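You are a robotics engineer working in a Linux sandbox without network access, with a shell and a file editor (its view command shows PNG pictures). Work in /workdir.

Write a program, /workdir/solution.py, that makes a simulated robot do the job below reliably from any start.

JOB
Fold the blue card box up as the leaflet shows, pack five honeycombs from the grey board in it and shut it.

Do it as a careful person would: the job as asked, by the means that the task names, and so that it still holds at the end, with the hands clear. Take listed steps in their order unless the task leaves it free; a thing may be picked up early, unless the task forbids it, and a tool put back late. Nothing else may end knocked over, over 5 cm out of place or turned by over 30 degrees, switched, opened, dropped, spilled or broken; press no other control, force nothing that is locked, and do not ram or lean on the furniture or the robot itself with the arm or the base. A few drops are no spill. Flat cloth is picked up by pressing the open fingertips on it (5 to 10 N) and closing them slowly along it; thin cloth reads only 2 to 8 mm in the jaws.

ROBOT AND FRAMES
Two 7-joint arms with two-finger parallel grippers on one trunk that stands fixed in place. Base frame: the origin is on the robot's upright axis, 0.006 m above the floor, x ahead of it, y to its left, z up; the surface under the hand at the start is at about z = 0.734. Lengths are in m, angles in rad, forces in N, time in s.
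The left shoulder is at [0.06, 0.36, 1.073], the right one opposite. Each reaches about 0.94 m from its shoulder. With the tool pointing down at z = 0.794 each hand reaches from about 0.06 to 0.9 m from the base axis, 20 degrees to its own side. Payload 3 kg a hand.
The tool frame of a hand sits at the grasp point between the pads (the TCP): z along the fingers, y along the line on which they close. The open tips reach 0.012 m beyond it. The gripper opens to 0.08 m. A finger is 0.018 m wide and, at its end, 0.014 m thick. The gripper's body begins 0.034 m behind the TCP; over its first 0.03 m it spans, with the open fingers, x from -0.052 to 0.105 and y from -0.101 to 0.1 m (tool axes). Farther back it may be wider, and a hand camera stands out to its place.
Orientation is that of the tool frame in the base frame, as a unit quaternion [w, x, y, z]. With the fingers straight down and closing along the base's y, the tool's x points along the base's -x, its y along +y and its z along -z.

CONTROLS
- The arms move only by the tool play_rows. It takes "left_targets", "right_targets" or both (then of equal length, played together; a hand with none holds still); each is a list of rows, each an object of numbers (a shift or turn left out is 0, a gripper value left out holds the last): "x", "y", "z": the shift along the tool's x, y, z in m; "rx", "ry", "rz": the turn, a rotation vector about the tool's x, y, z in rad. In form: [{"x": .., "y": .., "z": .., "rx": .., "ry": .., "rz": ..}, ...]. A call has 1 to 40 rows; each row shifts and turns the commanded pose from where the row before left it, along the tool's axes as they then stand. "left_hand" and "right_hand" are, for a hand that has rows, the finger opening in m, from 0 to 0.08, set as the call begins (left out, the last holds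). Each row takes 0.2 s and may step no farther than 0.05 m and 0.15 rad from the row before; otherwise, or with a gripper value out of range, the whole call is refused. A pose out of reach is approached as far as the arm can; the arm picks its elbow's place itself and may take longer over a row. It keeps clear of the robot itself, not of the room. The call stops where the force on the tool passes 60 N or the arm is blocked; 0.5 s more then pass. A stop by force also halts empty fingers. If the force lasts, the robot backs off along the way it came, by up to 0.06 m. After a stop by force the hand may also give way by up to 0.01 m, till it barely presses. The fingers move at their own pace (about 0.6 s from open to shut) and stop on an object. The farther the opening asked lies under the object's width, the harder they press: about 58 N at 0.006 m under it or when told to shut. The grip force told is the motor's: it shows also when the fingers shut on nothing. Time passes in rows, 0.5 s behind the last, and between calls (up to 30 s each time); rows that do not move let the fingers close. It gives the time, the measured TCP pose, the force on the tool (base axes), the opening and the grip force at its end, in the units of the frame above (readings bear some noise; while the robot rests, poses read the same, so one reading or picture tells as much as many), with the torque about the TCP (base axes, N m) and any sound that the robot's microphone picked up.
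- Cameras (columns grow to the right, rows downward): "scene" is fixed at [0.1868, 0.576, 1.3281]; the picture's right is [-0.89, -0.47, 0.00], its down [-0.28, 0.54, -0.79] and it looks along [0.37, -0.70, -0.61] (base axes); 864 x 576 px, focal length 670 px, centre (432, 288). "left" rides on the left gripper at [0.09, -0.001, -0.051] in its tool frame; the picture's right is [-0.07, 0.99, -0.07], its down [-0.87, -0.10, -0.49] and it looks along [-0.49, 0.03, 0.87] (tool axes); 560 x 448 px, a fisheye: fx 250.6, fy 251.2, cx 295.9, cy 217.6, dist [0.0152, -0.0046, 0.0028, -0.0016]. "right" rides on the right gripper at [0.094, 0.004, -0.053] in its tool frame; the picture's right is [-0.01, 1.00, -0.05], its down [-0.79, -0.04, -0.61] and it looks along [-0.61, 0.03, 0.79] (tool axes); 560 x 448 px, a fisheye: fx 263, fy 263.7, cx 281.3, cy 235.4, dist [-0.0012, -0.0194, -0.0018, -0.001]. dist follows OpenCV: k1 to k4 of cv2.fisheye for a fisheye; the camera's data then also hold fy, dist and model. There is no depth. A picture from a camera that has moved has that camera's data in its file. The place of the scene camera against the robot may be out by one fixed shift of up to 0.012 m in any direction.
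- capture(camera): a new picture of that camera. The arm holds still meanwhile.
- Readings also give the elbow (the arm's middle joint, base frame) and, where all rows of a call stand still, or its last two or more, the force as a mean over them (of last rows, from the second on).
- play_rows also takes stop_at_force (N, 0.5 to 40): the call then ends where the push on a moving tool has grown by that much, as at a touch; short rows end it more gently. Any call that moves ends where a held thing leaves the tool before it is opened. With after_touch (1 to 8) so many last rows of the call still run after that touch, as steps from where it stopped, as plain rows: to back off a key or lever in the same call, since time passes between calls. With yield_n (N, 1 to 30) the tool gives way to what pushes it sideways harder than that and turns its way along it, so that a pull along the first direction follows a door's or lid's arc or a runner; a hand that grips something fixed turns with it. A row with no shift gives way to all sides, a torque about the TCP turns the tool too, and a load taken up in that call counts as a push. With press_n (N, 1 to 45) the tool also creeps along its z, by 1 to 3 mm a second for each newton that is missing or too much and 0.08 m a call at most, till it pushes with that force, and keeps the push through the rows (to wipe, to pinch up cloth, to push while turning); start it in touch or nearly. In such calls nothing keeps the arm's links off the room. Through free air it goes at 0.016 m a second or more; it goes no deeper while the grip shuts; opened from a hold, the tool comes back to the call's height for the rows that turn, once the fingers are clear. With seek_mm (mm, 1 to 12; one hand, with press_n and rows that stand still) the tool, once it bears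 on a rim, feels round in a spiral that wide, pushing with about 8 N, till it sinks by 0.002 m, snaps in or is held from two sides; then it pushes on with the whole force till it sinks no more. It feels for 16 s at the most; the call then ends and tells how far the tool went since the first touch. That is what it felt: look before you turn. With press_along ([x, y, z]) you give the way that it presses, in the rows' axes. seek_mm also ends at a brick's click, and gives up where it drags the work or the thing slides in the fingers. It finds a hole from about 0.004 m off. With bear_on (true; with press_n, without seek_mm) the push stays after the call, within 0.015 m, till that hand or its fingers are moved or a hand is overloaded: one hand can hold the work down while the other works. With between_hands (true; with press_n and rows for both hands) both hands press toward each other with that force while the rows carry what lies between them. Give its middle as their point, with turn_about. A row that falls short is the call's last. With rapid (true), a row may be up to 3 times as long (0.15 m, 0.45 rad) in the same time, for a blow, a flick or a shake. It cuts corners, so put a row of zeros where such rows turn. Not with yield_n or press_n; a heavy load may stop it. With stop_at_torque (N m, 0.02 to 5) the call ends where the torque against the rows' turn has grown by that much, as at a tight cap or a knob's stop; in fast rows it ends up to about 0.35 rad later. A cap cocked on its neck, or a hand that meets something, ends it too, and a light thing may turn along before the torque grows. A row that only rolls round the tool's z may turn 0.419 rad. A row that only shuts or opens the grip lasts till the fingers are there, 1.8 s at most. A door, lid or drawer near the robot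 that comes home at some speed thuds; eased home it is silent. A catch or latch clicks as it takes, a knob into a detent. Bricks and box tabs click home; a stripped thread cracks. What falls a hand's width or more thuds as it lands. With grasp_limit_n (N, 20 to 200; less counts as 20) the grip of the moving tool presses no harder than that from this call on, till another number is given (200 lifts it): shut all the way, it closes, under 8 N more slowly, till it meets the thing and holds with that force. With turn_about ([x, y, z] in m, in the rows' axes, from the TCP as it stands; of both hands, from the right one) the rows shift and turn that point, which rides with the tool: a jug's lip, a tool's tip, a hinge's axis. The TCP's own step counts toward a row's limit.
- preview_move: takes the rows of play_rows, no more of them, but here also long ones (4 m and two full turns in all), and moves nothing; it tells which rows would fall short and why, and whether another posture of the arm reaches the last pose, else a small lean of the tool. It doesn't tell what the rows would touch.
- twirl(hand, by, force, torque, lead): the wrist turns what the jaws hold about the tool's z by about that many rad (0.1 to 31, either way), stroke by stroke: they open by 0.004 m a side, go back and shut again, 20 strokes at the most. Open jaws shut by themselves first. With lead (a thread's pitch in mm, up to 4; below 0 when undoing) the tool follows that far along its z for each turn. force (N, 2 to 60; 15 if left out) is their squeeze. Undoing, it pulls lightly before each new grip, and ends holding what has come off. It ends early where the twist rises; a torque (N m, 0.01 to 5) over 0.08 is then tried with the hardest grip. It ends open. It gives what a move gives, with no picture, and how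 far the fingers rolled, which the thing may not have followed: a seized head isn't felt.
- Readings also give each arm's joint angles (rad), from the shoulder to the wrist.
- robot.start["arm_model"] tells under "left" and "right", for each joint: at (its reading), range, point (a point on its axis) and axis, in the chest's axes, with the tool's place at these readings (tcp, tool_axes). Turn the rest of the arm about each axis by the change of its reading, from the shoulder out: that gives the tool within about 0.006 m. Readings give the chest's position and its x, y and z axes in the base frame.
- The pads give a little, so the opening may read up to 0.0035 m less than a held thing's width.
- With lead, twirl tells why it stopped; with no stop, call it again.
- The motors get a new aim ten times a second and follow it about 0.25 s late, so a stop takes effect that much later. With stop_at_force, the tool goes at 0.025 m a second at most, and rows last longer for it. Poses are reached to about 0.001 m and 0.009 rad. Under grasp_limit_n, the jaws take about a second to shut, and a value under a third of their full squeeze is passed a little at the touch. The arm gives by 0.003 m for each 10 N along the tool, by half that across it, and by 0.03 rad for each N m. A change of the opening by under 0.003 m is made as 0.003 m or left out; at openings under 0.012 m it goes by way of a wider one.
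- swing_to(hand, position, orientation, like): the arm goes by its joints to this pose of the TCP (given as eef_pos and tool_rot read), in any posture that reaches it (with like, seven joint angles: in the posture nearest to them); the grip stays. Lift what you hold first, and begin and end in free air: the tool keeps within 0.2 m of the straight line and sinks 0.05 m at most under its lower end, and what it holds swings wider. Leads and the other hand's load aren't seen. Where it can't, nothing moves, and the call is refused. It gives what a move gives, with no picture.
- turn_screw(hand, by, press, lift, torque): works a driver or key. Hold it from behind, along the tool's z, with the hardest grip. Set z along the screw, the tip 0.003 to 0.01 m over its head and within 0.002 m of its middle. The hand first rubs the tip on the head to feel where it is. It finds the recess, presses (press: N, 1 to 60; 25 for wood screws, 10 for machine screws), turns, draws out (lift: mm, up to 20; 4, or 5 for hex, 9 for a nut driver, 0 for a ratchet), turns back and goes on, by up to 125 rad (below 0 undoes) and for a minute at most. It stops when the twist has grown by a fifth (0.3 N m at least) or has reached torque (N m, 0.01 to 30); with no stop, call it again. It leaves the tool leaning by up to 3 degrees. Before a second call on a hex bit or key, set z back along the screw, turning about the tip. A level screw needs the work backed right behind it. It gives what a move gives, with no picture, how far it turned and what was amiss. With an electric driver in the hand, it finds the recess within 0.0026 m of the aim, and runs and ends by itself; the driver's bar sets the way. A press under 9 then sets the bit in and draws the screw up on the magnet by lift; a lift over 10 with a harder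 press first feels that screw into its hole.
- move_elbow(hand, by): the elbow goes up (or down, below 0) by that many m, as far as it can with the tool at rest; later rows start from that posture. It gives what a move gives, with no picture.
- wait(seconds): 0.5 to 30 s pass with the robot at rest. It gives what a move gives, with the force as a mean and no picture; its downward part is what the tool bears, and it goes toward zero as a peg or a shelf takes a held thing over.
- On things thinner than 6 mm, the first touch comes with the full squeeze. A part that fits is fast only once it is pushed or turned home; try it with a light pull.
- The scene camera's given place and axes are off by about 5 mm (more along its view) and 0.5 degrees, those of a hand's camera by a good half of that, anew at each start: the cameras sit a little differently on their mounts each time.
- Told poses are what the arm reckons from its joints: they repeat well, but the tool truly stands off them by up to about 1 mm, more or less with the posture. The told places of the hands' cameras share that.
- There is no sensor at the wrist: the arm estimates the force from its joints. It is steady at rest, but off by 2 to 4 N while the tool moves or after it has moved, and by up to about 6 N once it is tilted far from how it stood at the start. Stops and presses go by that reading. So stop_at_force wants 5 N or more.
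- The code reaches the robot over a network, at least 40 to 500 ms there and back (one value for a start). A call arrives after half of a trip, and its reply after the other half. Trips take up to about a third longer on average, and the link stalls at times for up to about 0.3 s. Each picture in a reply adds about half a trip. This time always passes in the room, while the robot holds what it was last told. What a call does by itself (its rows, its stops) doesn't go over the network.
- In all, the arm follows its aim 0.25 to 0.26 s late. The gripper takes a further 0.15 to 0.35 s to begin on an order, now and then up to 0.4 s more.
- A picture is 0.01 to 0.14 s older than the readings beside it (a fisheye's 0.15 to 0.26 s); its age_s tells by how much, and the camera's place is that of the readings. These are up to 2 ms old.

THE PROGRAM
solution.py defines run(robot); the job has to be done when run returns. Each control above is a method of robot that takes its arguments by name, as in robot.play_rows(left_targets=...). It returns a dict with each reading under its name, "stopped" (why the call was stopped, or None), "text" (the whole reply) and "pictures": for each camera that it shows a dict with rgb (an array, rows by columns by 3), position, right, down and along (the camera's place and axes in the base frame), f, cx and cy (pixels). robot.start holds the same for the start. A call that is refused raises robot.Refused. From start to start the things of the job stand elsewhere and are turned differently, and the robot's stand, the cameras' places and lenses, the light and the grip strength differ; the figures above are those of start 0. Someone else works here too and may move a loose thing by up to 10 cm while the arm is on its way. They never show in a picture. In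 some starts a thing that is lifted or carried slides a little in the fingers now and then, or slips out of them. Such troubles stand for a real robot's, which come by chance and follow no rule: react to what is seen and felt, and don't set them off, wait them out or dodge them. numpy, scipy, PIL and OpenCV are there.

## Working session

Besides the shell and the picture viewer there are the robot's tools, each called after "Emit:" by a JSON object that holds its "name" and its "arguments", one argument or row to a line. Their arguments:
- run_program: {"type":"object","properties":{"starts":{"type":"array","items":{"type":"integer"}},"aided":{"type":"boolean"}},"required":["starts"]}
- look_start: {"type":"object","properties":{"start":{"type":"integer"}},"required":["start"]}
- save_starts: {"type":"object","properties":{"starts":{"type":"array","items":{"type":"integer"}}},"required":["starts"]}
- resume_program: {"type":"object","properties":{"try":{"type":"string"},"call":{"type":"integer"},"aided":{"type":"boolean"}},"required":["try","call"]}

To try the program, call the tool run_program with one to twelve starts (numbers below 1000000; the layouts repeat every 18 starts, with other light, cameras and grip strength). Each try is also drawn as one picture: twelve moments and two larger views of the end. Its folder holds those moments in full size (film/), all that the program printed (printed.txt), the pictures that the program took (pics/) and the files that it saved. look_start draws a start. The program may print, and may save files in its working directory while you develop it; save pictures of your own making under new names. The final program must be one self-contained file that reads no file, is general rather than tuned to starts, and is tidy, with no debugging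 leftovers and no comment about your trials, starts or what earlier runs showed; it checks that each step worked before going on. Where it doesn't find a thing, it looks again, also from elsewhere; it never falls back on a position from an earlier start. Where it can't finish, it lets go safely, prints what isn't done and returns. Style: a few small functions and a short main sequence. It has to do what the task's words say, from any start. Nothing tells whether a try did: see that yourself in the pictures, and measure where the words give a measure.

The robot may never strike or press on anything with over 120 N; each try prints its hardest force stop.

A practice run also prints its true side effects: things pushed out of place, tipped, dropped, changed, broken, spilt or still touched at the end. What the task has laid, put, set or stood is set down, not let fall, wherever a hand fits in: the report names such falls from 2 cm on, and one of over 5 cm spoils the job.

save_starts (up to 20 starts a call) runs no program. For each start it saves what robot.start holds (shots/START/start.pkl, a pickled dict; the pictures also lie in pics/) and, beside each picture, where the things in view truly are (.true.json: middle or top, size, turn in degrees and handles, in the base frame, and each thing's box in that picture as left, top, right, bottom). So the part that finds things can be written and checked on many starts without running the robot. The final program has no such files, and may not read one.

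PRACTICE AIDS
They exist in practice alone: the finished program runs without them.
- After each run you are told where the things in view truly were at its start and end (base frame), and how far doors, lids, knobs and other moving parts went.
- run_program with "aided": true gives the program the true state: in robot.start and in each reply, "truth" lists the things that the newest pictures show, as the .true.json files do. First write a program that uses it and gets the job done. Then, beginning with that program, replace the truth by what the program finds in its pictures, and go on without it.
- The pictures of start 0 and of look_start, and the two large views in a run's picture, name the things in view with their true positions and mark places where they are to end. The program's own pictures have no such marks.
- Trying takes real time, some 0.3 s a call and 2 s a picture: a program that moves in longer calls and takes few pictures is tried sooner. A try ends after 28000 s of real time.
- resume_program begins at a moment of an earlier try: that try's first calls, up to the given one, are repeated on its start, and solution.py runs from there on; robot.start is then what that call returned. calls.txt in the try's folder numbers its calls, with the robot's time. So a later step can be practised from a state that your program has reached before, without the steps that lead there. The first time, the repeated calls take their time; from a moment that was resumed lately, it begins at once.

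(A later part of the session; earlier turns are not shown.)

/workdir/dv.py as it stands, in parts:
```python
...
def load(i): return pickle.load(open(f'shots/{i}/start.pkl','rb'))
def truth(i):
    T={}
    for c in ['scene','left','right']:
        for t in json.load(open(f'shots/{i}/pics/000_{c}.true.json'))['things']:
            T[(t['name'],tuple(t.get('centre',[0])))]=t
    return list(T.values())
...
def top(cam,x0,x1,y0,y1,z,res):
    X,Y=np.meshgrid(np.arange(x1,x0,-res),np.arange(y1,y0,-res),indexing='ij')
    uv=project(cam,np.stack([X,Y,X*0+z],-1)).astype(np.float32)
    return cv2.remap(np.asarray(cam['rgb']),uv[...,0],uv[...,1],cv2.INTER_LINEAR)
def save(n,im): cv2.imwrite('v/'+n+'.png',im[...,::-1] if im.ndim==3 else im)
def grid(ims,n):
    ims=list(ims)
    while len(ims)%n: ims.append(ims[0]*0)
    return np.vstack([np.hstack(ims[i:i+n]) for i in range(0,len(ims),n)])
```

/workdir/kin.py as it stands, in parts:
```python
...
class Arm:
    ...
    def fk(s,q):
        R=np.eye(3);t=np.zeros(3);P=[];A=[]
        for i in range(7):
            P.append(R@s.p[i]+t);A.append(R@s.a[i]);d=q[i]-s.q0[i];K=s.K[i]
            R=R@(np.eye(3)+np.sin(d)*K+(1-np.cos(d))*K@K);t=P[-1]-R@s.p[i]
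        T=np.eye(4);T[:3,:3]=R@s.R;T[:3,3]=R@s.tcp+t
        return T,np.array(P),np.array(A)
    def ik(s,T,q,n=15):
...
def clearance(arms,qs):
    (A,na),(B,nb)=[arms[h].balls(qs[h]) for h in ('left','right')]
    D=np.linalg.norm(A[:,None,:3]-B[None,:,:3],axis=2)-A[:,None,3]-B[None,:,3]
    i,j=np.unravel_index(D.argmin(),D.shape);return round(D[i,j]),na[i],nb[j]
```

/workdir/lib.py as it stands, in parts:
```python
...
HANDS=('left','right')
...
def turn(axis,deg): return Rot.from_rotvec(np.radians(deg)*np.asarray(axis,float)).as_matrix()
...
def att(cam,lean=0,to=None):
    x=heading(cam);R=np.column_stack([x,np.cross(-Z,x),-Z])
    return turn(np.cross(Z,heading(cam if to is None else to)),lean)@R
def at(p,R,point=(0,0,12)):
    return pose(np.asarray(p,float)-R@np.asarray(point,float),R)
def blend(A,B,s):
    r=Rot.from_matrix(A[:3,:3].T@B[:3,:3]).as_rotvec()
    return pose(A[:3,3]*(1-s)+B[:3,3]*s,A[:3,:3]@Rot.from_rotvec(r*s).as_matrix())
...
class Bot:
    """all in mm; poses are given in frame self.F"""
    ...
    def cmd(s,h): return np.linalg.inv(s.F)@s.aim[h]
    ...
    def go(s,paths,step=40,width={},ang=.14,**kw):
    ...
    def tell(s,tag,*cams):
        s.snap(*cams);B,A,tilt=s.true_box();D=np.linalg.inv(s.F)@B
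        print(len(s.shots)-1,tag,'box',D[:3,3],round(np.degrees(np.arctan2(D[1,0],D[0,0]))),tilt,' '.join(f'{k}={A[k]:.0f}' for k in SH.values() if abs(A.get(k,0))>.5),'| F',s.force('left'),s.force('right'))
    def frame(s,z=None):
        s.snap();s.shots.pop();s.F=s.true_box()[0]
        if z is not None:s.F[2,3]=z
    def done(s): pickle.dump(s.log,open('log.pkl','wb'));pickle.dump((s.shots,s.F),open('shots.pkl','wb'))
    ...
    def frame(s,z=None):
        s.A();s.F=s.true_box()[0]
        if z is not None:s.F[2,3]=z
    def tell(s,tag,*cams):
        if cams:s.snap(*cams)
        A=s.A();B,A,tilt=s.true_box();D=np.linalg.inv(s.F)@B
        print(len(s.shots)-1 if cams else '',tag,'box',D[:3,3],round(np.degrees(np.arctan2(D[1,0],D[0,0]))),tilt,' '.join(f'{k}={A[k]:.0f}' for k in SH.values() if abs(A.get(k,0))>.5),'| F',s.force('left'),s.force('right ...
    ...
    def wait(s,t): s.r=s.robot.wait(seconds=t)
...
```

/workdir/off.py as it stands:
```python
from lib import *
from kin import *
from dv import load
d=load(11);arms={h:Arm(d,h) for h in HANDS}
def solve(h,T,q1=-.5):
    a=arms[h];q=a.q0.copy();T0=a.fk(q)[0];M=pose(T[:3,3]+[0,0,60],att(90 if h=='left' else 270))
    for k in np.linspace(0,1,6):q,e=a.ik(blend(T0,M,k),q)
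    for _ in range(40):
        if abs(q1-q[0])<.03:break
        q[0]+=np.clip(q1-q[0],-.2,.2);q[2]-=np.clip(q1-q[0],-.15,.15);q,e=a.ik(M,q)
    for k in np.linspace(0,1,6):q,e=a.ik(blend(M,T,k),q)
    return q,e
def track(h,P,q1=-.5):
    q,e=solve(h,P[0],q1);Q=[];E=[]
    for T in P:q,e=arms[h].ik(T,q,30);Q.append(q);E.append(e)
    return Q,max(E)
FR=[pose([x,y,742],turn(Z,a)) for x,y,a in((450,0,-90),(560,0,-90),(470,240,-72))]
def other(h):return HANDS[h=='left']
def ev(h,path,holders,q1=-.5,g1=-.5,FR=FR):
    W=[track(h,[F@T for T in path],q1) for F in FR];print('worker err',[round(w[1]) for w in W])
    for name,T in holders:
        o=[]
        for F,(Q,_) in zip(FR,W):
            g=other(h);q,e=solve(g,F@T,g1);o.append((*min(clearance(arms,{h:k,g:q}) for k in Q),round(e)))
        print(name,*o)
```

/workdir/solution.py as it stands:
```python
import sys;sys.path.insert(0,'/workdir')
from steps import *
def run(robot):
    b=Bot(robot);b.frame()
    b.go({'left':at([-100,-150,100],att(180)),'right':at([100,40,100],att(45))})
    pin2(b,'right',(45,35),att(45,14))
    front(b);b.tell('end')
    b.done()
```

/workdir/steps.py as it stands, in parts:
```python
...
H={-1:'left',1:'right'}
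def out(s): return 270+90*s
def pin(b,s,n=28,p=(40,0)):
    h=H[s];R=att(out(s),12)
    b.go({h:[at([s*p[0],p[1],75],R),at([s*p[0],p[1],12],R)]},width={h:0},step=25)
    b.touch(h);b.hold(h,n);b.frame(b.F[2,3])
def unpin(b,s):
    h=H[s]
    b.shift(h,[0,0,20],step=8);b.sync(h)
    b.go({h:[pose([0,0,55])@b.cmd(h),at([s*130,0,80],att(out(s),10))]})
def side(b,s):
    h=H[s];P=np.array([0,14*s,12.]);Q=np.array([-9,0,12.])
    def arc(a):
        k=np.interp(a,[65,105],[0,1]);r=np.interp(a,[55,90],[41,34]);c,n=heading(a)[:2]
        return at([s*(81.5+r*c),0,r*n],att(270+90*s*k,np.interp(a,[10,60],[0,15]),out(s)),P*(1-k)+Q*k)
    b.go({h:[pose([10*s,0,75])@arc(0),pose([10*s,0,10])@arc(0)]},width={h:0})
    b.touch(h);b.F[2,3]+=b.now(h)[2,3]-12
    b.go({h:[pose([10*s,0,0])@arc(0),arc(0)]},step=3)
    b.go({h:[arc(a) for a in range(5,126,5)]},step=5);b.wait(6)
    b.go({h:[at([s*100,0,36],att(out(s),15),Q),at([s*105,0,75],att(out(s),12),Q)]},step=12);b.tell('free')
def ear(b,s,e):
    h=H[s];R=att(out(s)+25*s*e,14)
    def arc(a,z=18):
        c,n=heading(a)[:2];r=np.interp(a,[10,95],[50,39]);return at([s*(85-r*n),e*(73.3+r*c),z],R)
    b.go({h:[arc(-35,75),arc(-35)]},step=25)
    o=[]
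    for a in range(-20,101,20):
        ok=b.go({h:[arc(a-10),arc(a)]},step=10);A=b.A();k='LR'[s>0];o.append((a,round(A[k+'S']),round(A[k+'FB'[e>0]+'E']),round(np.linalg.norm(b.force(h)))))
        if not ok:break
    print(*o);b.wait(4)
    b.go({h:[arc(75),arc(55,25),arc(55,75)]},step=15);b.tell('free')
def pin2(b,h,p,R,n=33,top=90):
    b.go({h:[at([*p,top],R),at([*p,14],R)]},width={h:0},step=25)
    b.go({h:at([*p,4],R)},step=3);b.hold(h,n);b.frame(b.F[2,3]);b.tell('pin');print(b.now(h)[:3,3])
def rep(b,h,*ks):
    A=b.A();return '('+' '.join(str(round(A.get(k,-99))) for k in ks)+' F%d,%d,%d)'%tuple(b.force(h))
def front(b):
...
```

Emit:
{"name": "resume_program", "arguments": {
  "try": "017_start11",
  "call": 65,
  "aided": true
}}

```text
start 11: the program ran to its end; ended at 189 s after 25 calls; force stops 0; side effects: cake box is still touched; cake box inner is still touched; picture: runs/019_start11/film.png
truly, at the start (base frame, m): blue card box middle [0.438, 0.039, 0.744], turned -85.0 degrees; honeycomb middle [0.52, -0.158, 0.771], turned -161.0 degrees; blue card box inside top [0.44, 0.039, 0.746], turned -85.0 degrees; honeycomb middle [0.473, -0.211, 0.771], turned -80.0 degrees; honeycomb middle [0.615, -0.244, 0.771], turned -127.0 degrees; honeycomb middle [0.526, -0.228, 0.771], turned -164.0 degrees; honeycomb middle [0.57, -0.295, 0.771], turned 159.0 degrees; blue card box left back ear middle [0.528, 0.15, 0.744], turned to 0.0 degrees (shut 90.0, open 0.0); blue card box back wall middle [0.537, 0.047, 0.744], turned to -0.0 degrees (shut 90.0, open 0.0); blue card box left lid wing middle [0.626, 0.148, 0.744], turned to 0.0 degrees (shut 90.0, open 0.0); blue card box lid middle [0.631, 0.054, 0.744], turned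 to 0.0 degrees (shut 90.0, open 0.0); blue card box left side middle [0.43, 0.142, 0.744], turned to 0.0 degrees (shut 90.0, open 0.0); blue card box right back ear middle [0.545, -0.057, 0.744], turned to 0.0 degrees (shut 90.0, open 0.0); blue card box right lid wing middle [0.641, -0.039, 0.744], turned to 0.0 degrees (shut 90.0, open 0.0); blue card box lid flap middle [0.72, 0.061, 0.744], turned to 0.0 degrees (shut 90.0, open 0.0); blue card box right side middle [0.447, -0.065, 0.744], turned to 0.0 degrees (shut 90.0, open 0.0)
truly, at the end (base frame, m): blue card box middle [0.437, 0.039, 0.744], turned -86.0 degrees; blue card box inside top [0.438, 0.039, 0.746], turned -86.0 degrees; honeycomb middle [0.473, -0.211, 0.771], turned -80.0 degrees; honeycomb middle [0.615, -0.244, 0.771], turned -127.0 degrees; honeycomb middle [0.526, -0.228, 0.771], turned -164.0 degrees; honeycomb middle [0.57, -0.295, 0.771], turned 159.0 degrees; blue card box wall top middle [0.377, 0.034, 0.785], turned to 116.2 degrees (shut 90.0, open 0.0); blue card box front wall middle [0.367, 0.034, 0.766], turned to 108.1 degrees (shut 90.0, open 0.0); blue card box inner wall middle [0.393, 0.036, 0.765], turned to 6.5 degrees (shut 90.0, open 0.0); blue card box right back ear middle [0.521, -0.023, 0.775], turned to 77.7 degrees (shut 90.0, open 0.0); blue card box right side middle [0.444, -0.052, 0.765], turned to 63.9 degrees (shut 90.0, open 0.0); blue card box back wall middle [0.536, 0.047, 0.744], turned to 0.0 degrees (shut 90.0, open 0.0); blue card box left front ear middle [0.385, 0.123, 0.766], turned to 171.3 degrees (shut 90.0, open 0.0); blue card box right front ear middle [0.399, -0.052, 0.766], turned to 171.3 degrees (shut 90.0, open 0.0); blue card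 box left side middle [0.43, 0.13, 0.765], turned to 63.9 degrees (shut 90.0, open 0.0); blue card box left back ear middle [0.509, 0.114, 0.775], turned to 80.1 degrees (shut 90.0, open 0.0)
truly, parts that move: blue card box left back ear turns from 90 (shut) to 0 (open) degrees: 0 at the start, 0 to 80.1 on the way, 80.1 at the end; blue card box back wall turns from 90 (shut) to 0 (open) degrees: -0 at the start, -0 to -0 on the way, 0 at the end; blue card box left lid wing turns from 90 (shut) to 0 (open) degrees: 0 at the start, 0 to 0 on the way, 0 at the end; blue card box lid turns from 90 (shut) to 0 (open) degrees: 0 at the start, 0 to 0 on the way, 0 at the end; blue card box left side turns from 90 (shut) to 0 (open) degrees: 0 at the start, 0 to 74.2 on the way, 63.9 at the end; blue card box right back ear turns from 90 (shut) to 0 (open) degrees: 0 at the start, 0 to 77.7 on the way, 77.7 at the end; blue card box right lid wing turns from 90 (shut) to 0 (open) degrees: 0 at the start, 0 to 0 on the way, 0 at the end; blue card box lid flap turns from 90 (shut) to 0 (open) degrees: 0 at the start, 0 to 0 on the way, 0 at the end
 pin box [-0.  0.  0.] 0 0 LS=74 RS=68 LBE=80 RBE=78 LFE=70 RFE=81 | F [ 0.3  0.2 -1.3] [ 0.3 -3.6 35.6]
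[47.2 37.1 16.6]
15 (9 6 6 -99 70 68 F-1,-5,-1)30 (19 12 11 -99 70 68 F-1,-5,0)45 (35 12 11 -99 70 68 F0,-1,0)60 (53 9 8 -99 74 68 F1,-2,0)75 (69 8 7 -99 81 68 F0,-3,0)90 (86 7 6 -99 88 68 F1,-1,1)  close 174.0 (14, 'bump', 'wrist') 0
75 (95 7 6 -99 103 68 F0,-2,0)  close 176.1 (12, 'bump', 'wrist') 0
60 (98 12 9 -99 112 68 F1,-2,2)  close 177.5 (11, 'bump', 'wrist') 0
45 (102 16 12 -99 128 65 F1,-2,3)  close 178.9 (13, 'bump', 'wrist') 0
30 (104 27 13 -99 133 63 F1,0,4)15 (105 42 13 64 136 64 F2,1,7)  close 181.9 (13, 'l7', 'wrist') 0
0 (106 48 13 68 147 68 F-1,0,22)  close 183.4 (8, 'l7', 'wrist') 0
38 (106 88 9 67 167 67 F1,0,5)  close 185.6 (6, 'l7', 'wrist') 0
26 (108 110 8 65 172 65 F1,0,5)  close 187.1 (8, 'l6', 'wrist') 0
14 (108 116 7 64 171 64 F0,0,22) end box [0.1 1.  0. ] -1 0 LS=64 RS=64 FW=108 WT=116 IW=7 LBE=80 RBE=78 LFE=171 RFE=171 | F [-0.9  0.6 22.3] [-0.6 -2.1 34.2]
```

```bash
cd /workdir
cat > t4.py <<'E'
from off import *
W=36
for s,h in((-1,'left'),(1,'right')):
 P=np.array([0,-s*(14+W/2),12.])
 for u,ol in((0,0),(0,10)):
  R=lambda l:turn([0,1,0],s*ol)@att(270+90*s,l,270)
  path=[at([u,-141,65],R(18),P),at([u,-73,84],R(20),P),at([u,-30,48],R(12),P),at([u,-29,26],R(0),P),at([u,-29,14],R(0),P)]
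  print(h,u,ol)
  for g1 in -.5,.2:ev(h,path,[(a,at([*a[:2],40],att(*a[2:]))) for a in[(0,78,90,0),(0,78,90,15),(0,78,90,25)]],g1=g1)
E
time python3 t4.py
```

```text
left 0 0
worker err [0, 0, 0]
(0, 78, 90, 0) (-16, 'l6', 'wrist', 0) (-43, 'l7', 'wrist', 0) (-73, 'l7', 'wrist', 0)
(0, 78, 90, 15) (7, 'l7', 'wrist', 0) (-12, 'l7', 'wrist', 0) (-51, 'l7', 'wrist', 31)
(0, 78, 90, 25) (33, 'palm', 'fing', 0) (24, 'l7', 'wrist', 0) (-34, 'l7', 'wrist', 56)
worker err [0, 0, 0]
(0, 78, 90, 0) (-52, 'l7', 'wrist', 0) (-72, 'l7', 'wrist', 0) (-73, 'l7', 'wrist', 0)
(0, 78, 90, 15) (-18, 'l7', 'wrist', 0) (-21, 'l7', 'wrist', 0) (-51, 'l7', 'wrist', 29)
(0, 78, 90, 25) (22, 'l7', 'wrist', 0) (12, 'l7', 'plate', 0) (-32, 'l7', 'wrist', 57)
left 0 10
worker err [0, 0, 0]
(0, 78, 90, 0) (1, 'hand', 'hand', 0) (-7, 'l6', 'wrist', 0) (-68, 'wrist', 'plate', 0)
(0, 78, 90, 15) (26, 'hand', 'hand', 0) (12, 'l7', 'wrist', 0) (-39, 'wrist', 'plate', 31)
(0, 78, 90, 25) (33, 'palm', 'fing', 0) (33, 'palm', 'fing', 0) (-28, 'wrist', 'plate', 56)
worker err [0, 0, 0]
(0, 78, 90, 0) (-16, 'l6', 'wrist', 0) (-38, 'l6', 'wrist', 0) (-67, 'wrist', 'plate', 0)
(0, 78, 90, 15) (2, 'l7', 'wrist', 0) (-9, 'l7', 'wrist', 0) (-39, 'wrist', 'plate', 29)
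(0, 78, 90, 25) (33, 'l7', 'wrist', 0) (27, 'l7', 'wrist', 0) (-27, 'wrist', 'plate', 57)
right 0 0
worker err [0, 0, 0]
(0, 78, 90, 0) (-16, 'wrist', 'l6', 0) (-43, 'wrist', 'l7', 0) (-59, 'wrist', 'l7', 0)
(0, 78, 90, 15) (7, 'wrist', 'l7', 0) (-12, 'wrist', 'l7', 0) (-21, 'wrist', 'l7', 0)
(0, 78, 90, 25) (33, 'fing', 'palm', 0) (24, 'wrist', 'l7', 0) (22, 'wrist', 'l7', 0)
worker err [0, 0, 0]
(0, 78, 90, 0) (-52, 'wrist', 'l7', 0) (-72, 'wrist', 'l7', 0) (-77, 'wrist', 'l7', 0)
(0, 78, 90, 15) (-18, 'wrist', 'l7', 0) (-21, 'wrist', 'l7', 0) (-8, 'wrist', 'l7', 0)
(0, 78, 90, 25) (22, 'wrist', 'l7', 0) (12, 'plate', 'l7', 0) (33, 'fing', 'palm', 0)
right 0 10
worker err [0, 0, 0]
(0, 78, 90, 0) (1, 'hand', 'hand', 0) (-7, 'wrist', 'l6', 0) (-23, 'wrist', 'l6', 0)
(0, 78, 90, 15) (26, 'hand', 'hand', 0) (12, 'wrist', 'l7', 0) (-6, 'wrist', 'l7', 0)
(0, 78, 90, 25) (33, 'fing', 'palm', 0) (33, 'fing', 'palm', 0) (29, 'wrist', 'l7', 0)
worker err [0, 0, 0]
(0, 78, 90, 0) (-16, 'wrist', 'l6', 0) (-37, 'wrist', 'l6', 0) (-65, 'wrist', 'l7', 0)
(0, 78, 90, 15) (2, 'wrist', 'l7', 0) (-9, 'wrist', 'l7', 0) (-15, 'wrist', 'l7', 0)
(0, 78, 90, 25) (33, 'fing', 'palm', 0) (27, 'wrist', 'l7', 0) (29, 'wrist', 'l7', 0)
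real	0m3.726s
user	0m3.704s
sys	0m0.064s
```

```bash
cd /workdir && grep -h -E "S=1[23][0-9]" runs/0{08,09,10,11}*/printed.txt | cut -c1-170 | head -24; grep -l -E "S=13[0-9]" runs/*/printed.txt
```

```text
 -63 box [ 0.   0.  -0.2] 1 0 LS=126 | F [-6.9  1.5 -2.1] [ 7.2 -6.1 29.6]
 -63 box [-0.2  1.  -0.2] 1 0 LS=126 | F [-9.3  1.6 -4. ] [ 6.7 -5.8 29.6]
 -55 box [-1.2  0.8 -0.2] 1 0 LS=136 LBE=-3 LFE=-3 | F [-13.5   1.   -0.5] [ 5.2 -4.1 27.8]
runs/010_start17/printed.txt
```

```bash
cd /workdir && python3 - <<'E'
s=open('steps.py').read()
s=s.replace("def side(b,s):","def side(b,s,A=150):").replace("b.wait(6)\n    b.go({h:[at([s*100,0,36]","""
    for a in range(130,A+1,5):b.go({h:arc(a)},step=3);print(a,rep(b,h,*['LR'[s>0]+k for k in('S','BE','FE')]),end='')
    b.wait(7)
    b.go({h:[arc(125),arc(105),at([s*100,0,36]""").replace("step=5);\n","step=5)\n")
s=s.replace("def ear(b,s,e):","def ear(b,s,e,A=100):").replace("range(-20,101,20)","range(-20,A+1,20)").replace("def arc(a,z=18)","def arc(a,z=14)").replace("arc(75),arc(55,25),arc(55,75)","arc(A-25),arc(A-50,25),arc(A-50,75)")
open('steps.py','w').write(s)
open('solution.py','w').write('''import sys;sys.path.insert(0,'/workdir')
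from steps import *
def run(robot):
    b=Bot(robot);b.frame()
    b.go({H[s]:[at([s*150,0,200],att(270+45*s)),at([s*150,0,100],att(out(s)))] for s in H})
    pin(b,1);side(b,-1,150);b.go({'right':b.cmd('right')});unpin(b,1)
    pin(b,-1);side(b,1,140);ear(b,1,1);ear(b,1,-1,80);unpin(b,-1)
    pin(b,1);ear(b,-1,1);ear(b,-1,-1,80);unpin(b,1);b.tell('l','scene')
    b.done()
''')
E
```

```text
(no output)
```

Emit:
{"name": "run_program", "arguments": {
  "starts": [11],
  "aided": true
}}

```text
start 11: the program crashed; ended at 94 s after 39 calls; force stops 0; side effects: cake box is still touched; cake box right back ear is still touched; picture: runs/020_start11/film.png
truly, at the start (base frame, m): blue card box middle [0.438, 0.039, 0.744], turned -85.0 degrees; honeycomb middle [0.52, -0.158, 0.771], turned -161.0 degrees; blue card box inside top [0.44, 0.039, 0.746], turned -85.0 degrees; honeycomb middle [0.473, -0.211, 0.771], turned -80.0 degrees; honeycomb middle [0.615, -0.244, 0.771], turned -127.0 degrees; honeycomb middle [0.526, -0.228, 0.771], turned -164.0 degrees; honeycomb middle [0.57, -0.295, 0.771], turned 159.0 degrees; blue card box left back ear middle [0.528, 0.15, 0.744], turned to 0.0 degrees (shut 90.0, open 0.0); blue card box back wall middle [0.537, 0.047, 0.744], turned to -0.0 degrees (shut 90.0, open 0.0); blue card box left lid wing middle [0.626, 0.148, 0.744], turned to 0.0 degrees (shut 90.0, open 0.0); blue card box lid middle [0.631, 0.054, 0.744], turned to 0.0 degrees (shut 90.0, open 0.0); blue card box left side middle [0.43, 0.142, 0.744], turned to 0.0 degrees (shut 90.0, open 0.0); blue card box right back ear middle [0.545, -0.057, 0.744], turned to 0.0 degrees (shut 90.0, open 0.0); blue card box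 right lid wing middle [0.641, -0.039, 0.744], turned to 0.0 degrees (shut 90.0, open 0.0); blue card box lid flap middle [0.72, 0.061, 0.744], turned to 0.0 degrees (shut 90.0, open 0.0); blue card box right side middle [0.447, -0.065, 0.744], turned to 0.0 degrees (shut 90.0, open 0.0)
truly, at the end (base frame, m): blue card box middle [0.437, 0.038, 0.744], turned -85.0 degrees; honeycomb middle [0.52, -0.158, 0.771], turned -161.0 degrees; blue card box inside top [0.439, 0.038, 0.746], turned -85.0 degrees; honeycomb middle [0.473, -0.211, 0.771], turned -80.0 degrees; honeycomb middle [0.615, -0.244, 0.771], turned -127.0 degrees; honeycomb middle [0.526, -0.228, 0.771], turned -164.0 degrees; honeycomb middle [0.57, -0.295, 0.771], turned 159.0 degrees; blue card box right back ear middle [0.497, -0.029, 0.77], turned to 138.4 degrees (shut 90.0, open 0.0); blue card box left side middle [0.431, 0.12, 0.767], turned to 86.9 degrees (shut 90.0, open 0.0); blue card box back wall middle [0.536, 0.046, 0.744], turned to 0.0 degrees (shut 90.0, open 0.0); blue card box right side middle [0.444, -0.049, 0.766], turned to 74.3 degrees (shut 90.0, open 0.0); blue card box left back ear middle [0.528, 0.134, 0.766], turned to -12.8 degrees (shut 90.0, open 0.0); blue card box front wall middle [0.338, 0.03, 0.744], turned to 0.0 degrees (shut 90.0, open 0.0); blue card box left front ear middle [0.329, 0.118, 0.766], turned to -12.8 degrees (shut 90.0, open 0.0); blue card box wall top middle [0.313, 0.028, 0.744], turned to -0.0 degrees (shut 90.0, open 0.0); blue card box lid middle [0.63, 0.054, 0.744], turned to -0.0 degrees (shut 90.0, open 0.0)
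truly, parts that move: blue card box left back ear turns from 90 (shut) to 0 (open) degrees: 0 at the start, -27.9 to 0 on the way, -12.8 at the end; blue card box back wall turns from 90 (shut) to 0 (open) degrees: -0 at the start, -0 to -0 on the way, 0 at the end; blue card box left lid wing turns from 90 (shut) to 0 (open) degrees: 0 at the start, 0 to 0 on the way, 0 at the end; blue card box lid turns from 90 (shut) to 0 (open) degrees: 0 at the start, 0 to 0 on the way, -0 at the end; blue card box left side turns from 90 (shut) to 0 (open) degrees: 0 at the start, 0 to 146.5 on the way, 86.9 at the end; blue card box right back ear turns from 90 (shut) to 0 (open) degrees: 0 at the start, -8.2 to 139.2 on the way, 138.4 at the end; blue card box right lid wing turns from 90 (shut) to 0 (open) degrees: 0 at the start, 0 to 0 on the way, 0 at the end; blue card box lid flap turns from 90 (shut) to 0 (open) degrees: 0 at the start, 0 to 0 on the way, 0 at the end
130 (130 0 0 F-4,1,2)135 (135 -1 -1 F-5,2,3)140 (138 -5 -5 F-8,1,6)145 (141 -14 -14 F-9,0,7)150 (144 -21 -21 F-9,-1,11) free box [ 1.1  0.9 -0.6] 0 0 LS=87 LBE=-13 LFE=-13 | F [-1.4  0.1  0.1] [ 2.2 -2.8 30.1]
130 (130 0 0 F5,-1,1)135 (134 0 0 F5,1,3)140 (137 -4 -4 F7,-1,6) free box [-1.   0.1 -0.5] 0 0 LS=87 RS=82 LBE=-13 RBE=-1 LFE=-13 RFE=-1 | F [-0.5 -1.7 29.7] [ 0.2 -0.4 -1.8]
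(-20, 82, -1, 1) (0, 82, 9, 2) (20, 83, 28, 1) (40, 85, 56, 4) (60, 88, 88, 4) (80, 89, 119, 6) (100, 74, 139, 2)
Traceback (most recent call last):
  File "solution.py", line 7, in run
    pin(b,-1);side(b,1,140);ear(b,1,1);ear(b,1,-1,80);unpin(b,-1)
                            ~~~^^^^^^^
  File "/workdir/steps.py", line 34, in ear
    b.go({h:[arc(A-25),arc(A-50,25),arc(A-50,75)]},step=15);b.tell('free')
                 ~^~~
TypeError: unsupported operand type(s) for -: 'dict' and 'int'
```

```bash
cd /workdir && python3 - <<'E'
s=open('steps.py').read()
s=s.replace("def ear(b,s,e,A=100):","def ear(b,s,e,E=100,S=-35):").replace("range(-20,A+1,20)","range(-20,E+1,20)").replace("arc(A-25),arc(A-50,25),arc(A-50,75)","arc(E-25),arc(E-50,25),arc(E-50,75)").replace("arc(-35,75),arc(-35)","arc(S,75),arc(S)")
open('steps.py','w').write(s)
open('solution.py','w').write('''import sys;sys.path.insert(0,'/workdir')
from steps import *
def run(robot):
    b=Bot(robot);b.frame()
    b.go({H[s]:[at([s*150,0,200],att(270+45*s)),at([s*150,0,100],att(out(s)))] for s in H})
    pin(b,1);side(b,-1,150);unpin(b,1)
    pin(b,-1);side(b,1,150);ear(b,1,1,80,-45);ear(b,1,-1,80,-45);unpin(b,-1)
    pin(b,1);ear(b,-1,1,80,-45);ear(b,-1,-1,80,-45);unpin(b,1);b.tell('l','scene')
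    b.go({'left':at([-100,-150,100],att(180)),'right':at([100,40,100],att(45))})
    pin2(b,'right',(45,35),att(45,14))
    front(b);b.tell('end')
    b.done()
''')
E
```

```text
(no output)
```

Emit:
{"name": "run_program", "arguments": {
  "starts": [11],
  "aided": true
}}

```text
start 11: the program ran to its end; ended at 175 s after 81 calls; force stops 1, the hardest at 94 N; side effects: cake box is still touched; picture: runs/021_start11/film.png
truly, at the start (base frame, m): blue card box middle [0.438, 0.039, 0.744], turned -85.0 degrees; honeycomb middle [0.52, -0.158, 0.771], turned -161.0 degrees; blue card box inside top [0.44, 0.039, 0.746], turned -85.0 degrees; honeycomb middle [0.473, -0.211, 0.771], turned -80.0 degrees; honeycomb middle [0.615, -0.244, 0.771], turned -127.0 degrees; honeycomb middle [0.526, -0.228, 0.771], turned -164.0 degrees; honeycomb middle [0.57, -0.295, 0.771], turned 159.0 degrees; blue card box left back ear middle [0.528, 0.15, 0.744], turned to 0.0 degrees (shut 90.0, open 0.0); blue card box back wall middle [0.537, 0.047, 0.744], turned to -0.0 degrees (shut 90.0, open 0.0); blue card box left lid wing middle [0.626, 0.148, 0.744], turned to 0.0 degrees (shut 90.0, open 0.0); blue card box lid middle [0.631, 0.054, 0.744], turned to 0.0 degrees (shut 90.0, open 0.0); blue card box left side middle [0.43, 0.142, 0.744], turned to 0.0 degrees (shut 90.0, open 0.0); blue card box right back ear middle [0.545, -0.057, 0.744], turned to 0.0 degrees (shut 90.0, open 0.0); blue card box right lid wing middle [0.641, -0.039, 0.744], turned to 0.0 degrees (shut 90.0, open 0.0); blue card box lid flap middle [0.72, 0.061, 0.744], turned to 0.0 degrees (shut 90.0, open 0.0); blue card box right side middle [0.447, -0.065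, 0.744], turned to 0.0 degrees (shut 90.0, open 0.0)
truly, at the end (base frame, m): blue card box middle [0.446, 0.028, 0.744], turned -84.0 degrees; honeycomb middle [0.52, -0.158, 0.771], turned -161.0 degrees; blue card box inside top [0.448, 0.028, 0.746], turned -84.0 degrees; honeycomb middle [0.473, -0.211, 0.771], turned -80.0 degrees; honeycomb middle [0.615, -0.244, 0.771], turned -127.0 degrees; honeycomb middle [0.526, -0.228, 0.771], turned -164.0 degrees; honeycomb middle [0.57, -0.295, 0.771], turned 159.0 degrees; blue card box right side middle [0.454, -0.055, 0.767], turned to 86.6 degrees (shut 90.0, open 0.0); blue card box right back ear middle [0.533, -0.022, 0.768], turned to 71.0 degrees (shut 90.0, open 0.0); blue card box back wall middle [0.545, 0.038, 0.744], turned to -0.0 degrees (shut 90.0, open 0.0); blue card box left back ear middle [0.52, 0.094, 0.768], turned to 74.0 degrees (shut 90.0, open 0.0); blue card box right front ear middle [0.371, -0.035, 0.768], turned to 74.4 degrees (shut 90.0, open 0.0); blue card box left front ear middle [0.341, 0.088, 0.767], turned to 26.4 degrees (shut 90.0, open 0.0); blue card box left side middle [0.438, 0.11, 0.767], turned to 86.9 degrees (shut 90.0, open 0.0); blue card box inner wall middle [0.296, 0.013, 0.745], turned to -0.0 degrees (shut 90.0, open 0.0); blue card box wall top middle [0.321, 0.015, 0.745], turned to -0.0 degrees (shut 90.0, open 0.0)
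truly, parts that move: blue card box left back ear turns from 90 (shut) to 0 (open) degrees: 0 at the start, -30.1 to 128.7 on the way, 74 at the end; blue card box back wall turns from 90 (shut) to 0 (open) degrees: -0 at the start, -0 to -0 on the way, -0 at the end; blue card box left lid wing turns from 90 (shut) to 0 (open) degrees: 0 at the start, 0 to 0 on the way, 0 at the end; blue card box lid turns from 90 (shut) to 0 (open) degrees: 0 at the start, 0 to 0 on the way, -0 at the end; blue card box left side turns from 90 (shut) to 0 (open) degrees: 0 at the start, 0 to 147.1 on the way, 86.9 at the end; blue card box right back ear turns from 90 (shut) to 0 (open) degrees: 0 at the start, -32.1 to 123.8 on the way, 71 at the end; blue card box right lid wing turns from 90 (shut) to 0 (open) degrees: 0 at the start, 0 to 0 on the way, 0 at the end; blue card box lid flap turns from 90 (shut) to 0 (open) degrees: 0 at the start, 0 to 0 on the way, 0 at the end
so far': '36 N'}
  STOP 155.0 stopped in row 2 (right hand): the arm was blocked (hand on something outside); the commanded pose is now the 
(-20, 87, -4, 2) (0, 87, 10, 1) (20, 87, 26, 1) (40, 88, 54, 1) (60, 87, 36, 1)
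  close 159.8 (4, 'wrist', 'wrist') 0
  extra {'left hand out of reach, approached as far as the arm can': 'row 1 (row 1: the arm would meet the other arm; short by 0.013 m and 0.0 rad)', 'hardest press of base, trunk or arm so far': '36 N'}
 free box [ 8.8  8.3 -0.4] 1 0 LS=87 RS=87 RBE=71 LFE=35 RFE=74 | F [ 0.4  1.2 -0.5] [1.9 0.5 2.6]
  close 160.9 (-10, 'wrist', 'wrist') 0
  extra {'hardest press of base, trunk or arm so far': '36 N'}
  STOP 161.8 stopped in row 1 (left hand): the arm was blocked (hand on something outside); the commanded pose is now the m
  close 161.8 (14, 'wrist', 'wrist') 0
  extra {'hardest press of base, trunk or arm so far': '36 N'}
  STOP 162.8 stopped in row 1 (left hand): the arm was blocked (hand on something outside); the commanded pose is now the m
0 l box [ 8.8  9.3 -0.4] 1 0 LS=87 RS=87 RBE=71 LFE=34 RFE=74 | F [ 0.5  0.9 -0.5] [2.3 0.7 0.8]
  close 162.8 (10, 'wrist', 'wrist') 0
  extra {'hardest press of base, trunk or arm so far': '36 N'}
  close 165.3 (-21, 'wrist', 'wrist') 0
  extra {'hardest press of base, trunk or arm so far': '36 N'}
  extra {'hardest press of base, trunk or arm so far': '36 N'}
  extra {'hardest press of base, trunk or arm so far': '36 N'}
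 pin box [-0.  -0.  -0.4] 0 0 LS=87 RS=87 LBE=74 RBE=71 LFE=26 RFE=74 | F [-0.3  1.3  0.6] [-0.5 -1.7 33.5]
[37.2 26.9 16.2]
  close 171.3 (-25, 'wrist', 'wrist') 0
  extra {'left hand out of reach, approached as far as the arm can': 'row 3 (row 3: the arm would meet the other arm; short by 0.021 m and 0.0 rad)', 'the left forearm leant on something, up to 47 N': '', 'hardest press of base, trunk or arm so far': '36 N'}
  close 172.8 (-24, 'wrist', 'wrist') 0
  extra {'the left forearm leant on something, up to 6 N': '', 'hardest press of base, trunk or arm so far': '36 N'}
  STOP 173.9 stopped in row 2 (left hand): the arm was blocked (arm near the other arm); the commanded pose is now the meas
  close 173.9 (-29, 'wrist', 'wrist') 0
  extra {'left hand out of reach, approached as far as the arm can': 'row 1 (row 1: the arm would meet the other arm; short by 0.004 m and 0.0 rad)', 'hardest press of base, trunk or arm so far': '36 N'}
 end box [ 1.  -0.1 -0.4] 0 0 LS=87 RS=87 LBE=74 RBE=71 LFE=26 RFE=74 | F [ 0.1 -0.3 -0.7] [-0.6 -0.9 -1. ]
```

```bash
cd /workdir && head -22 runs/021_start11/printed.txt | cut -c1-250; cat > lg.py <<'E'
from off import *
import sys,glob
np.set_printoptions(precision=2)
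L=pickle.load(open(glob.glob(f'runs/{sys.argv[1]}*')[0]+'/log.pkl','rb'))
for r,aim in L:
    if float(sys.argv[2])<=r['t']<=float(sys.argv[3]):print(r['t'],np.array(r['left_joint angles']),np.array(r['right_joint angles']),clearance(arms,{h:r[h+'_joint angles'] for h in HANDS}))
E
python3 lg.py 021 138 160
```

```text
130 (132 0 0 F-5,1,2)135 (135 -1 -1 F-6,0,4)140 (138 -6 -6 F-8,0,6)145 (142 -15 -15 F-9,0,9)150 (145 -23 -23 F-9,-1,12) free box [ 1.1  0.9 -0.8] 0 0 LS=87 LBE=-14 LFE=-14 | F [-1.4 -0.1  0.5] [ 1.9 -1.9 29. ]
130 (132 0 0 F3,-2,3)135 (135 -2 -2 F7,-1,4)140 (139 -7 -7 F8,-1,7)145 (142 -16 -16 F9,-4,9)150 (145 -24 -24 F10,-2,13) free box [-0.9  1.1 -0.4] 0 0 LS=87 RS=88 LBE=-14 RBE=-15 LFE=-14 RFE=-15 | F [-1.7 -2.  30.9] [ 0.  -0.6 -1.7]
(-20, 88, -8, 1) (0, 88, 8, 2) (20, 88, 28, 4) (40, 88, 56, 2) (60, 91, 88, 4) (80, 92, 123, 6)
 free box [-1.   0.1 -0.4] 0 0 LS=87 RS=88 LBE=-14 RBE=71 LFE=-14 | F [-1.4 -1.9 30.9] [ 1.2 -0.5  0.5]
(-20, 88, -7, 4) (0, 88, 10, 2) (20, 88, 27, 2) (40, 89, 56, 2) (60, 92, 89, 3) (80, 92, 126, 5)
 free box [-0.9  1.1 -0.4] 0 0 LS=87 RS=87 LBE=-14 LFE=-14 RFE=74 | F [-2.3 -1.8 31.9] [-0.6 -1.  -3.6]
(-20, 87, -8, 2) (0, 87, 9, 2) (20, 88, 28, 3) (40, 88, 57, 3) (60, 91, 88, 2) (80, 92, 128, 4)
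 free box [-0.   0.  -0.4] 0 0 LS=87 RS=87 LBE=74 RBE=71 RFE=74 | F [-0.3  0.7  0. ] [-1.3 -0.9 29.8]
  close 148.8 (-2, 'wrist', 'wrist') 0
  extra {'the right forearm leant on something, up to 30 N': ''}
  close 150.0 (-19, 'wrist', 'wrist') 0
  extra {'the left forearm leant on something, up to 38 N': '', 'hardest press of base, trunk or arm so far': '36 N'}
  close 151.8 (-16, 'wrist', 'wrist') 0
  extra {'the left forearm leant on something, up to 35 N': '', 'hardest press of base, trunk or arm so far': '36 N'}
  close 153.3 (-13, 'wrist', 'wrist') 0
  extra {'the left wrist leant on something, up to 32 N': '', 'hardest press of base, trunk or arm so far': '36 N'}
  STOP 155.0 stopped in row 2 (right hand): the arm was blocked (hand on something outside); the commanded pose is now the 
(-20, 87, -4, 2) (0, 87, 10, 1) (20, 87, 26, 1) (40, 88, 54, 1) (60, 87, 36, 1)
  close 159.8 (4, 'wrist', 'wrist') 0
  extra {'left hand out of reach, approached as far as the arm can': 'row 1 (row 1: the arm would meet the other arm; short by 0.013 m and 0.0 rad)', 'hardest press of base, trunk or arm so far': '36 N'}
 free box [ 8.8  8.3 -0.4] 1 0 LS=87 RS=87 RBE=71 LFE=35 RFE=74 | F [ 0.4  1.2 -0.5] [1.9 0.5 2.6]
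  close 160.9 (-10, 'wrist', 'wrist') 0
142.0 [-0.48  0.63  0.86  2.23 -0.45  0.53 -1.25] [ 0.3   0.58  0.36  2.36 -0.17  0.12 -0.89] (89, 'fing', 'hand')
147.3 [ 1.17  0.32 -0.27  2.67  2.16  0.14 -2.28] [ 0.3   0.58  0.36  2.36 -0.17  0.12 -0.89] (37, 'wrist', 'wrist')
148.8 [ 1.2   0.33 -0.24  2.64  2.19  0.11 -2.24] [ 0.3   0.58  0.36  2.36 -0.17  0.12 -0.89] (15, 'wrist', 'wrist')
150.0 [ 1.2   0.34 -0.2   2.62  2.17  0.09 -2.19] [ 0.3   0.58  0.36  2.36 -0.17  0.12 -0.89] (-2, 'wrist', 'wrist')
151.8 [ 0.88  0.37  0.09  2.52  2.31 -0.02 -2.4 ] [ 0.3   0.58  0.36  2.36 -0.17  0.12 -0.89] (-3, 'wrist', 'wrist')
153.3 [ 0.71  0.42  0.22  2.43  2.46 -0.09 -2.62] [ 0.3   0.58  0.36  2.36 -0.17  0.12 -0.89] (-6, 'wrist', 'wrist')
155.0 [ 0.65  0.43  0.21  2.38  2.76 -0.1  -2.98] [ 0.3   0.57  0.36  2.36 -0.17  0.13 -0.89] (-5, 'wrist', 'wrist')
```

```bash
cd /workdir; cat > t5.py <<'E'
from off import *
np.set_printoptions(precision=2)
L=pickle.load(open('runs/021_start11/log.pkl','rb'))
for (r0,a0),(r,a) in zip(L,L[1:]):
  if r['t']<148:
    for h in HANDS:
        q=q0=np.array(r0[h+'_joint angles'])
        for k in np.linspace(0,1,10):q,e=arms[h].ik(blend(a0[h],a[h],k),q)
        if abs(q-r[h+'_joint angles']).max()>.15:print(r['t'],h,q0[:6],q[:6],np.array(r[h+'_joint angles'])[:6])
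a=arms['left'];T=at([480,100,800],att(90));q=solve('left',T,0)[0]
for q3 in np.arange(.5,2,.2):
    for _ in range(30):q[2]+=np.clip(q3-q[2],-.1,.1);q,e=a.ik(T,q)
    print(q,a.fk(q)[1][3].round(),a.fk(q)[1][4].round())
E
python3 t5.py
```

```text
12.8 left [ 0.41  0.04  0.03  2.72 -0.01  0.39] [ 0.61  0.35 -0.1   2.66  0.27  0.14] [ 0.49  0.35 -0.03  2.66  0.06  0.14]
23.9 left [ 0.51  0.39 -0.03  2.64  0.07  0.12] [-0.21  0.49  0.58  2.6  -0.54  0.03] [-0.17  0.47  0.57  2.61 -0.39  0.02]
52.4 right [0.07 0.26 0.49 2.54 0.12 0.3 ] [ 0.72  0.43 -0.11  2.48  0.2   0.24] [ 0.56  0.42  0.01  2.48 -0.    0.24]
100.3 right [-0.19  0.72  0.76  2.   -0.41  0.64] [ 0.39  0.38  0.25  2.82 -0.18 -0.26] [ 0.34  0.39  0.35  2.82  0.02 -0.26]
147.3 left [-0.48  0.63  0.86  2.23 -0.45  0.53] [ 0.34  0.36  0.25  2.97 -0.07 -0.4 ] [ 1.17  0.32 -0.27  2.67  2.16  0.14]
[-0.01  0.4   0.5   2.39 -0.46  0.44 -0.69] [ 250.  322. 1336.] [ 424.  168. 1019.]
[-0.22  0.47  0.7   2.37 -0.66  0.49 -0.55] [ 266.  353. 1326.] [ 434.  175. 1019.]
[-0.43  0.59  0.9   2.34 -0.89  0.6  -0.41] [ 285.  393. 1308.] [ 445.  181. 1019.]
[-0.63  0.79  1.1   2.31 -1.13  0.77 -0.27] [ 306.  448. 1269.] [ 457.  185. 1019.]
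[-0.78  1.12  1.28  2.29 -1.39  1.07 -0.18] [ 325.  511. 1190.] [ 465.  187. 1019.]
[-0.87  1.54  1.43  2.29 -1.64  1.44 -0.16] [ 326.  550. 1073.] [ 466.  187. 1019.]
[-0.89  1.73  1.49  2.29 -1.74  1.61 -0.17] [ 319.  551. 1017.] [ 465.  187. 1019.]
[-0.89  1.73  1.49  2.29 -1.74  1.61 -0.17] [ 319.  551. 1017.] [ 465.  187. 1019.]
```

```bash
cd /workdir && python3 -c "
from dv import *
L=[]
for i in range(18):
    d=load(i);b=[t for t in truth(i) if t['name']=='blue card box'][0]
    im=top(d['pictures']['left'],.1,1.15,-.45,.75,b['centre'][2],.004).copy()
    im=(255*(im/255.)**.75).astype(np.uint8)
    for x in (.3,.5,.8):cv2.line(im,(0,int((1.15-x)/.004)),(300,int((1.15-x)/.004)),(255,255,0),1)
    cv2.line(im,(187,0),(187,300),(255,255,0),1);cv2.putText(im,str(i),(3,250),0,.7,(255,0,255),2);L.append(im)
save('a',grid(L,5))
"
```

```text
(no output)
```

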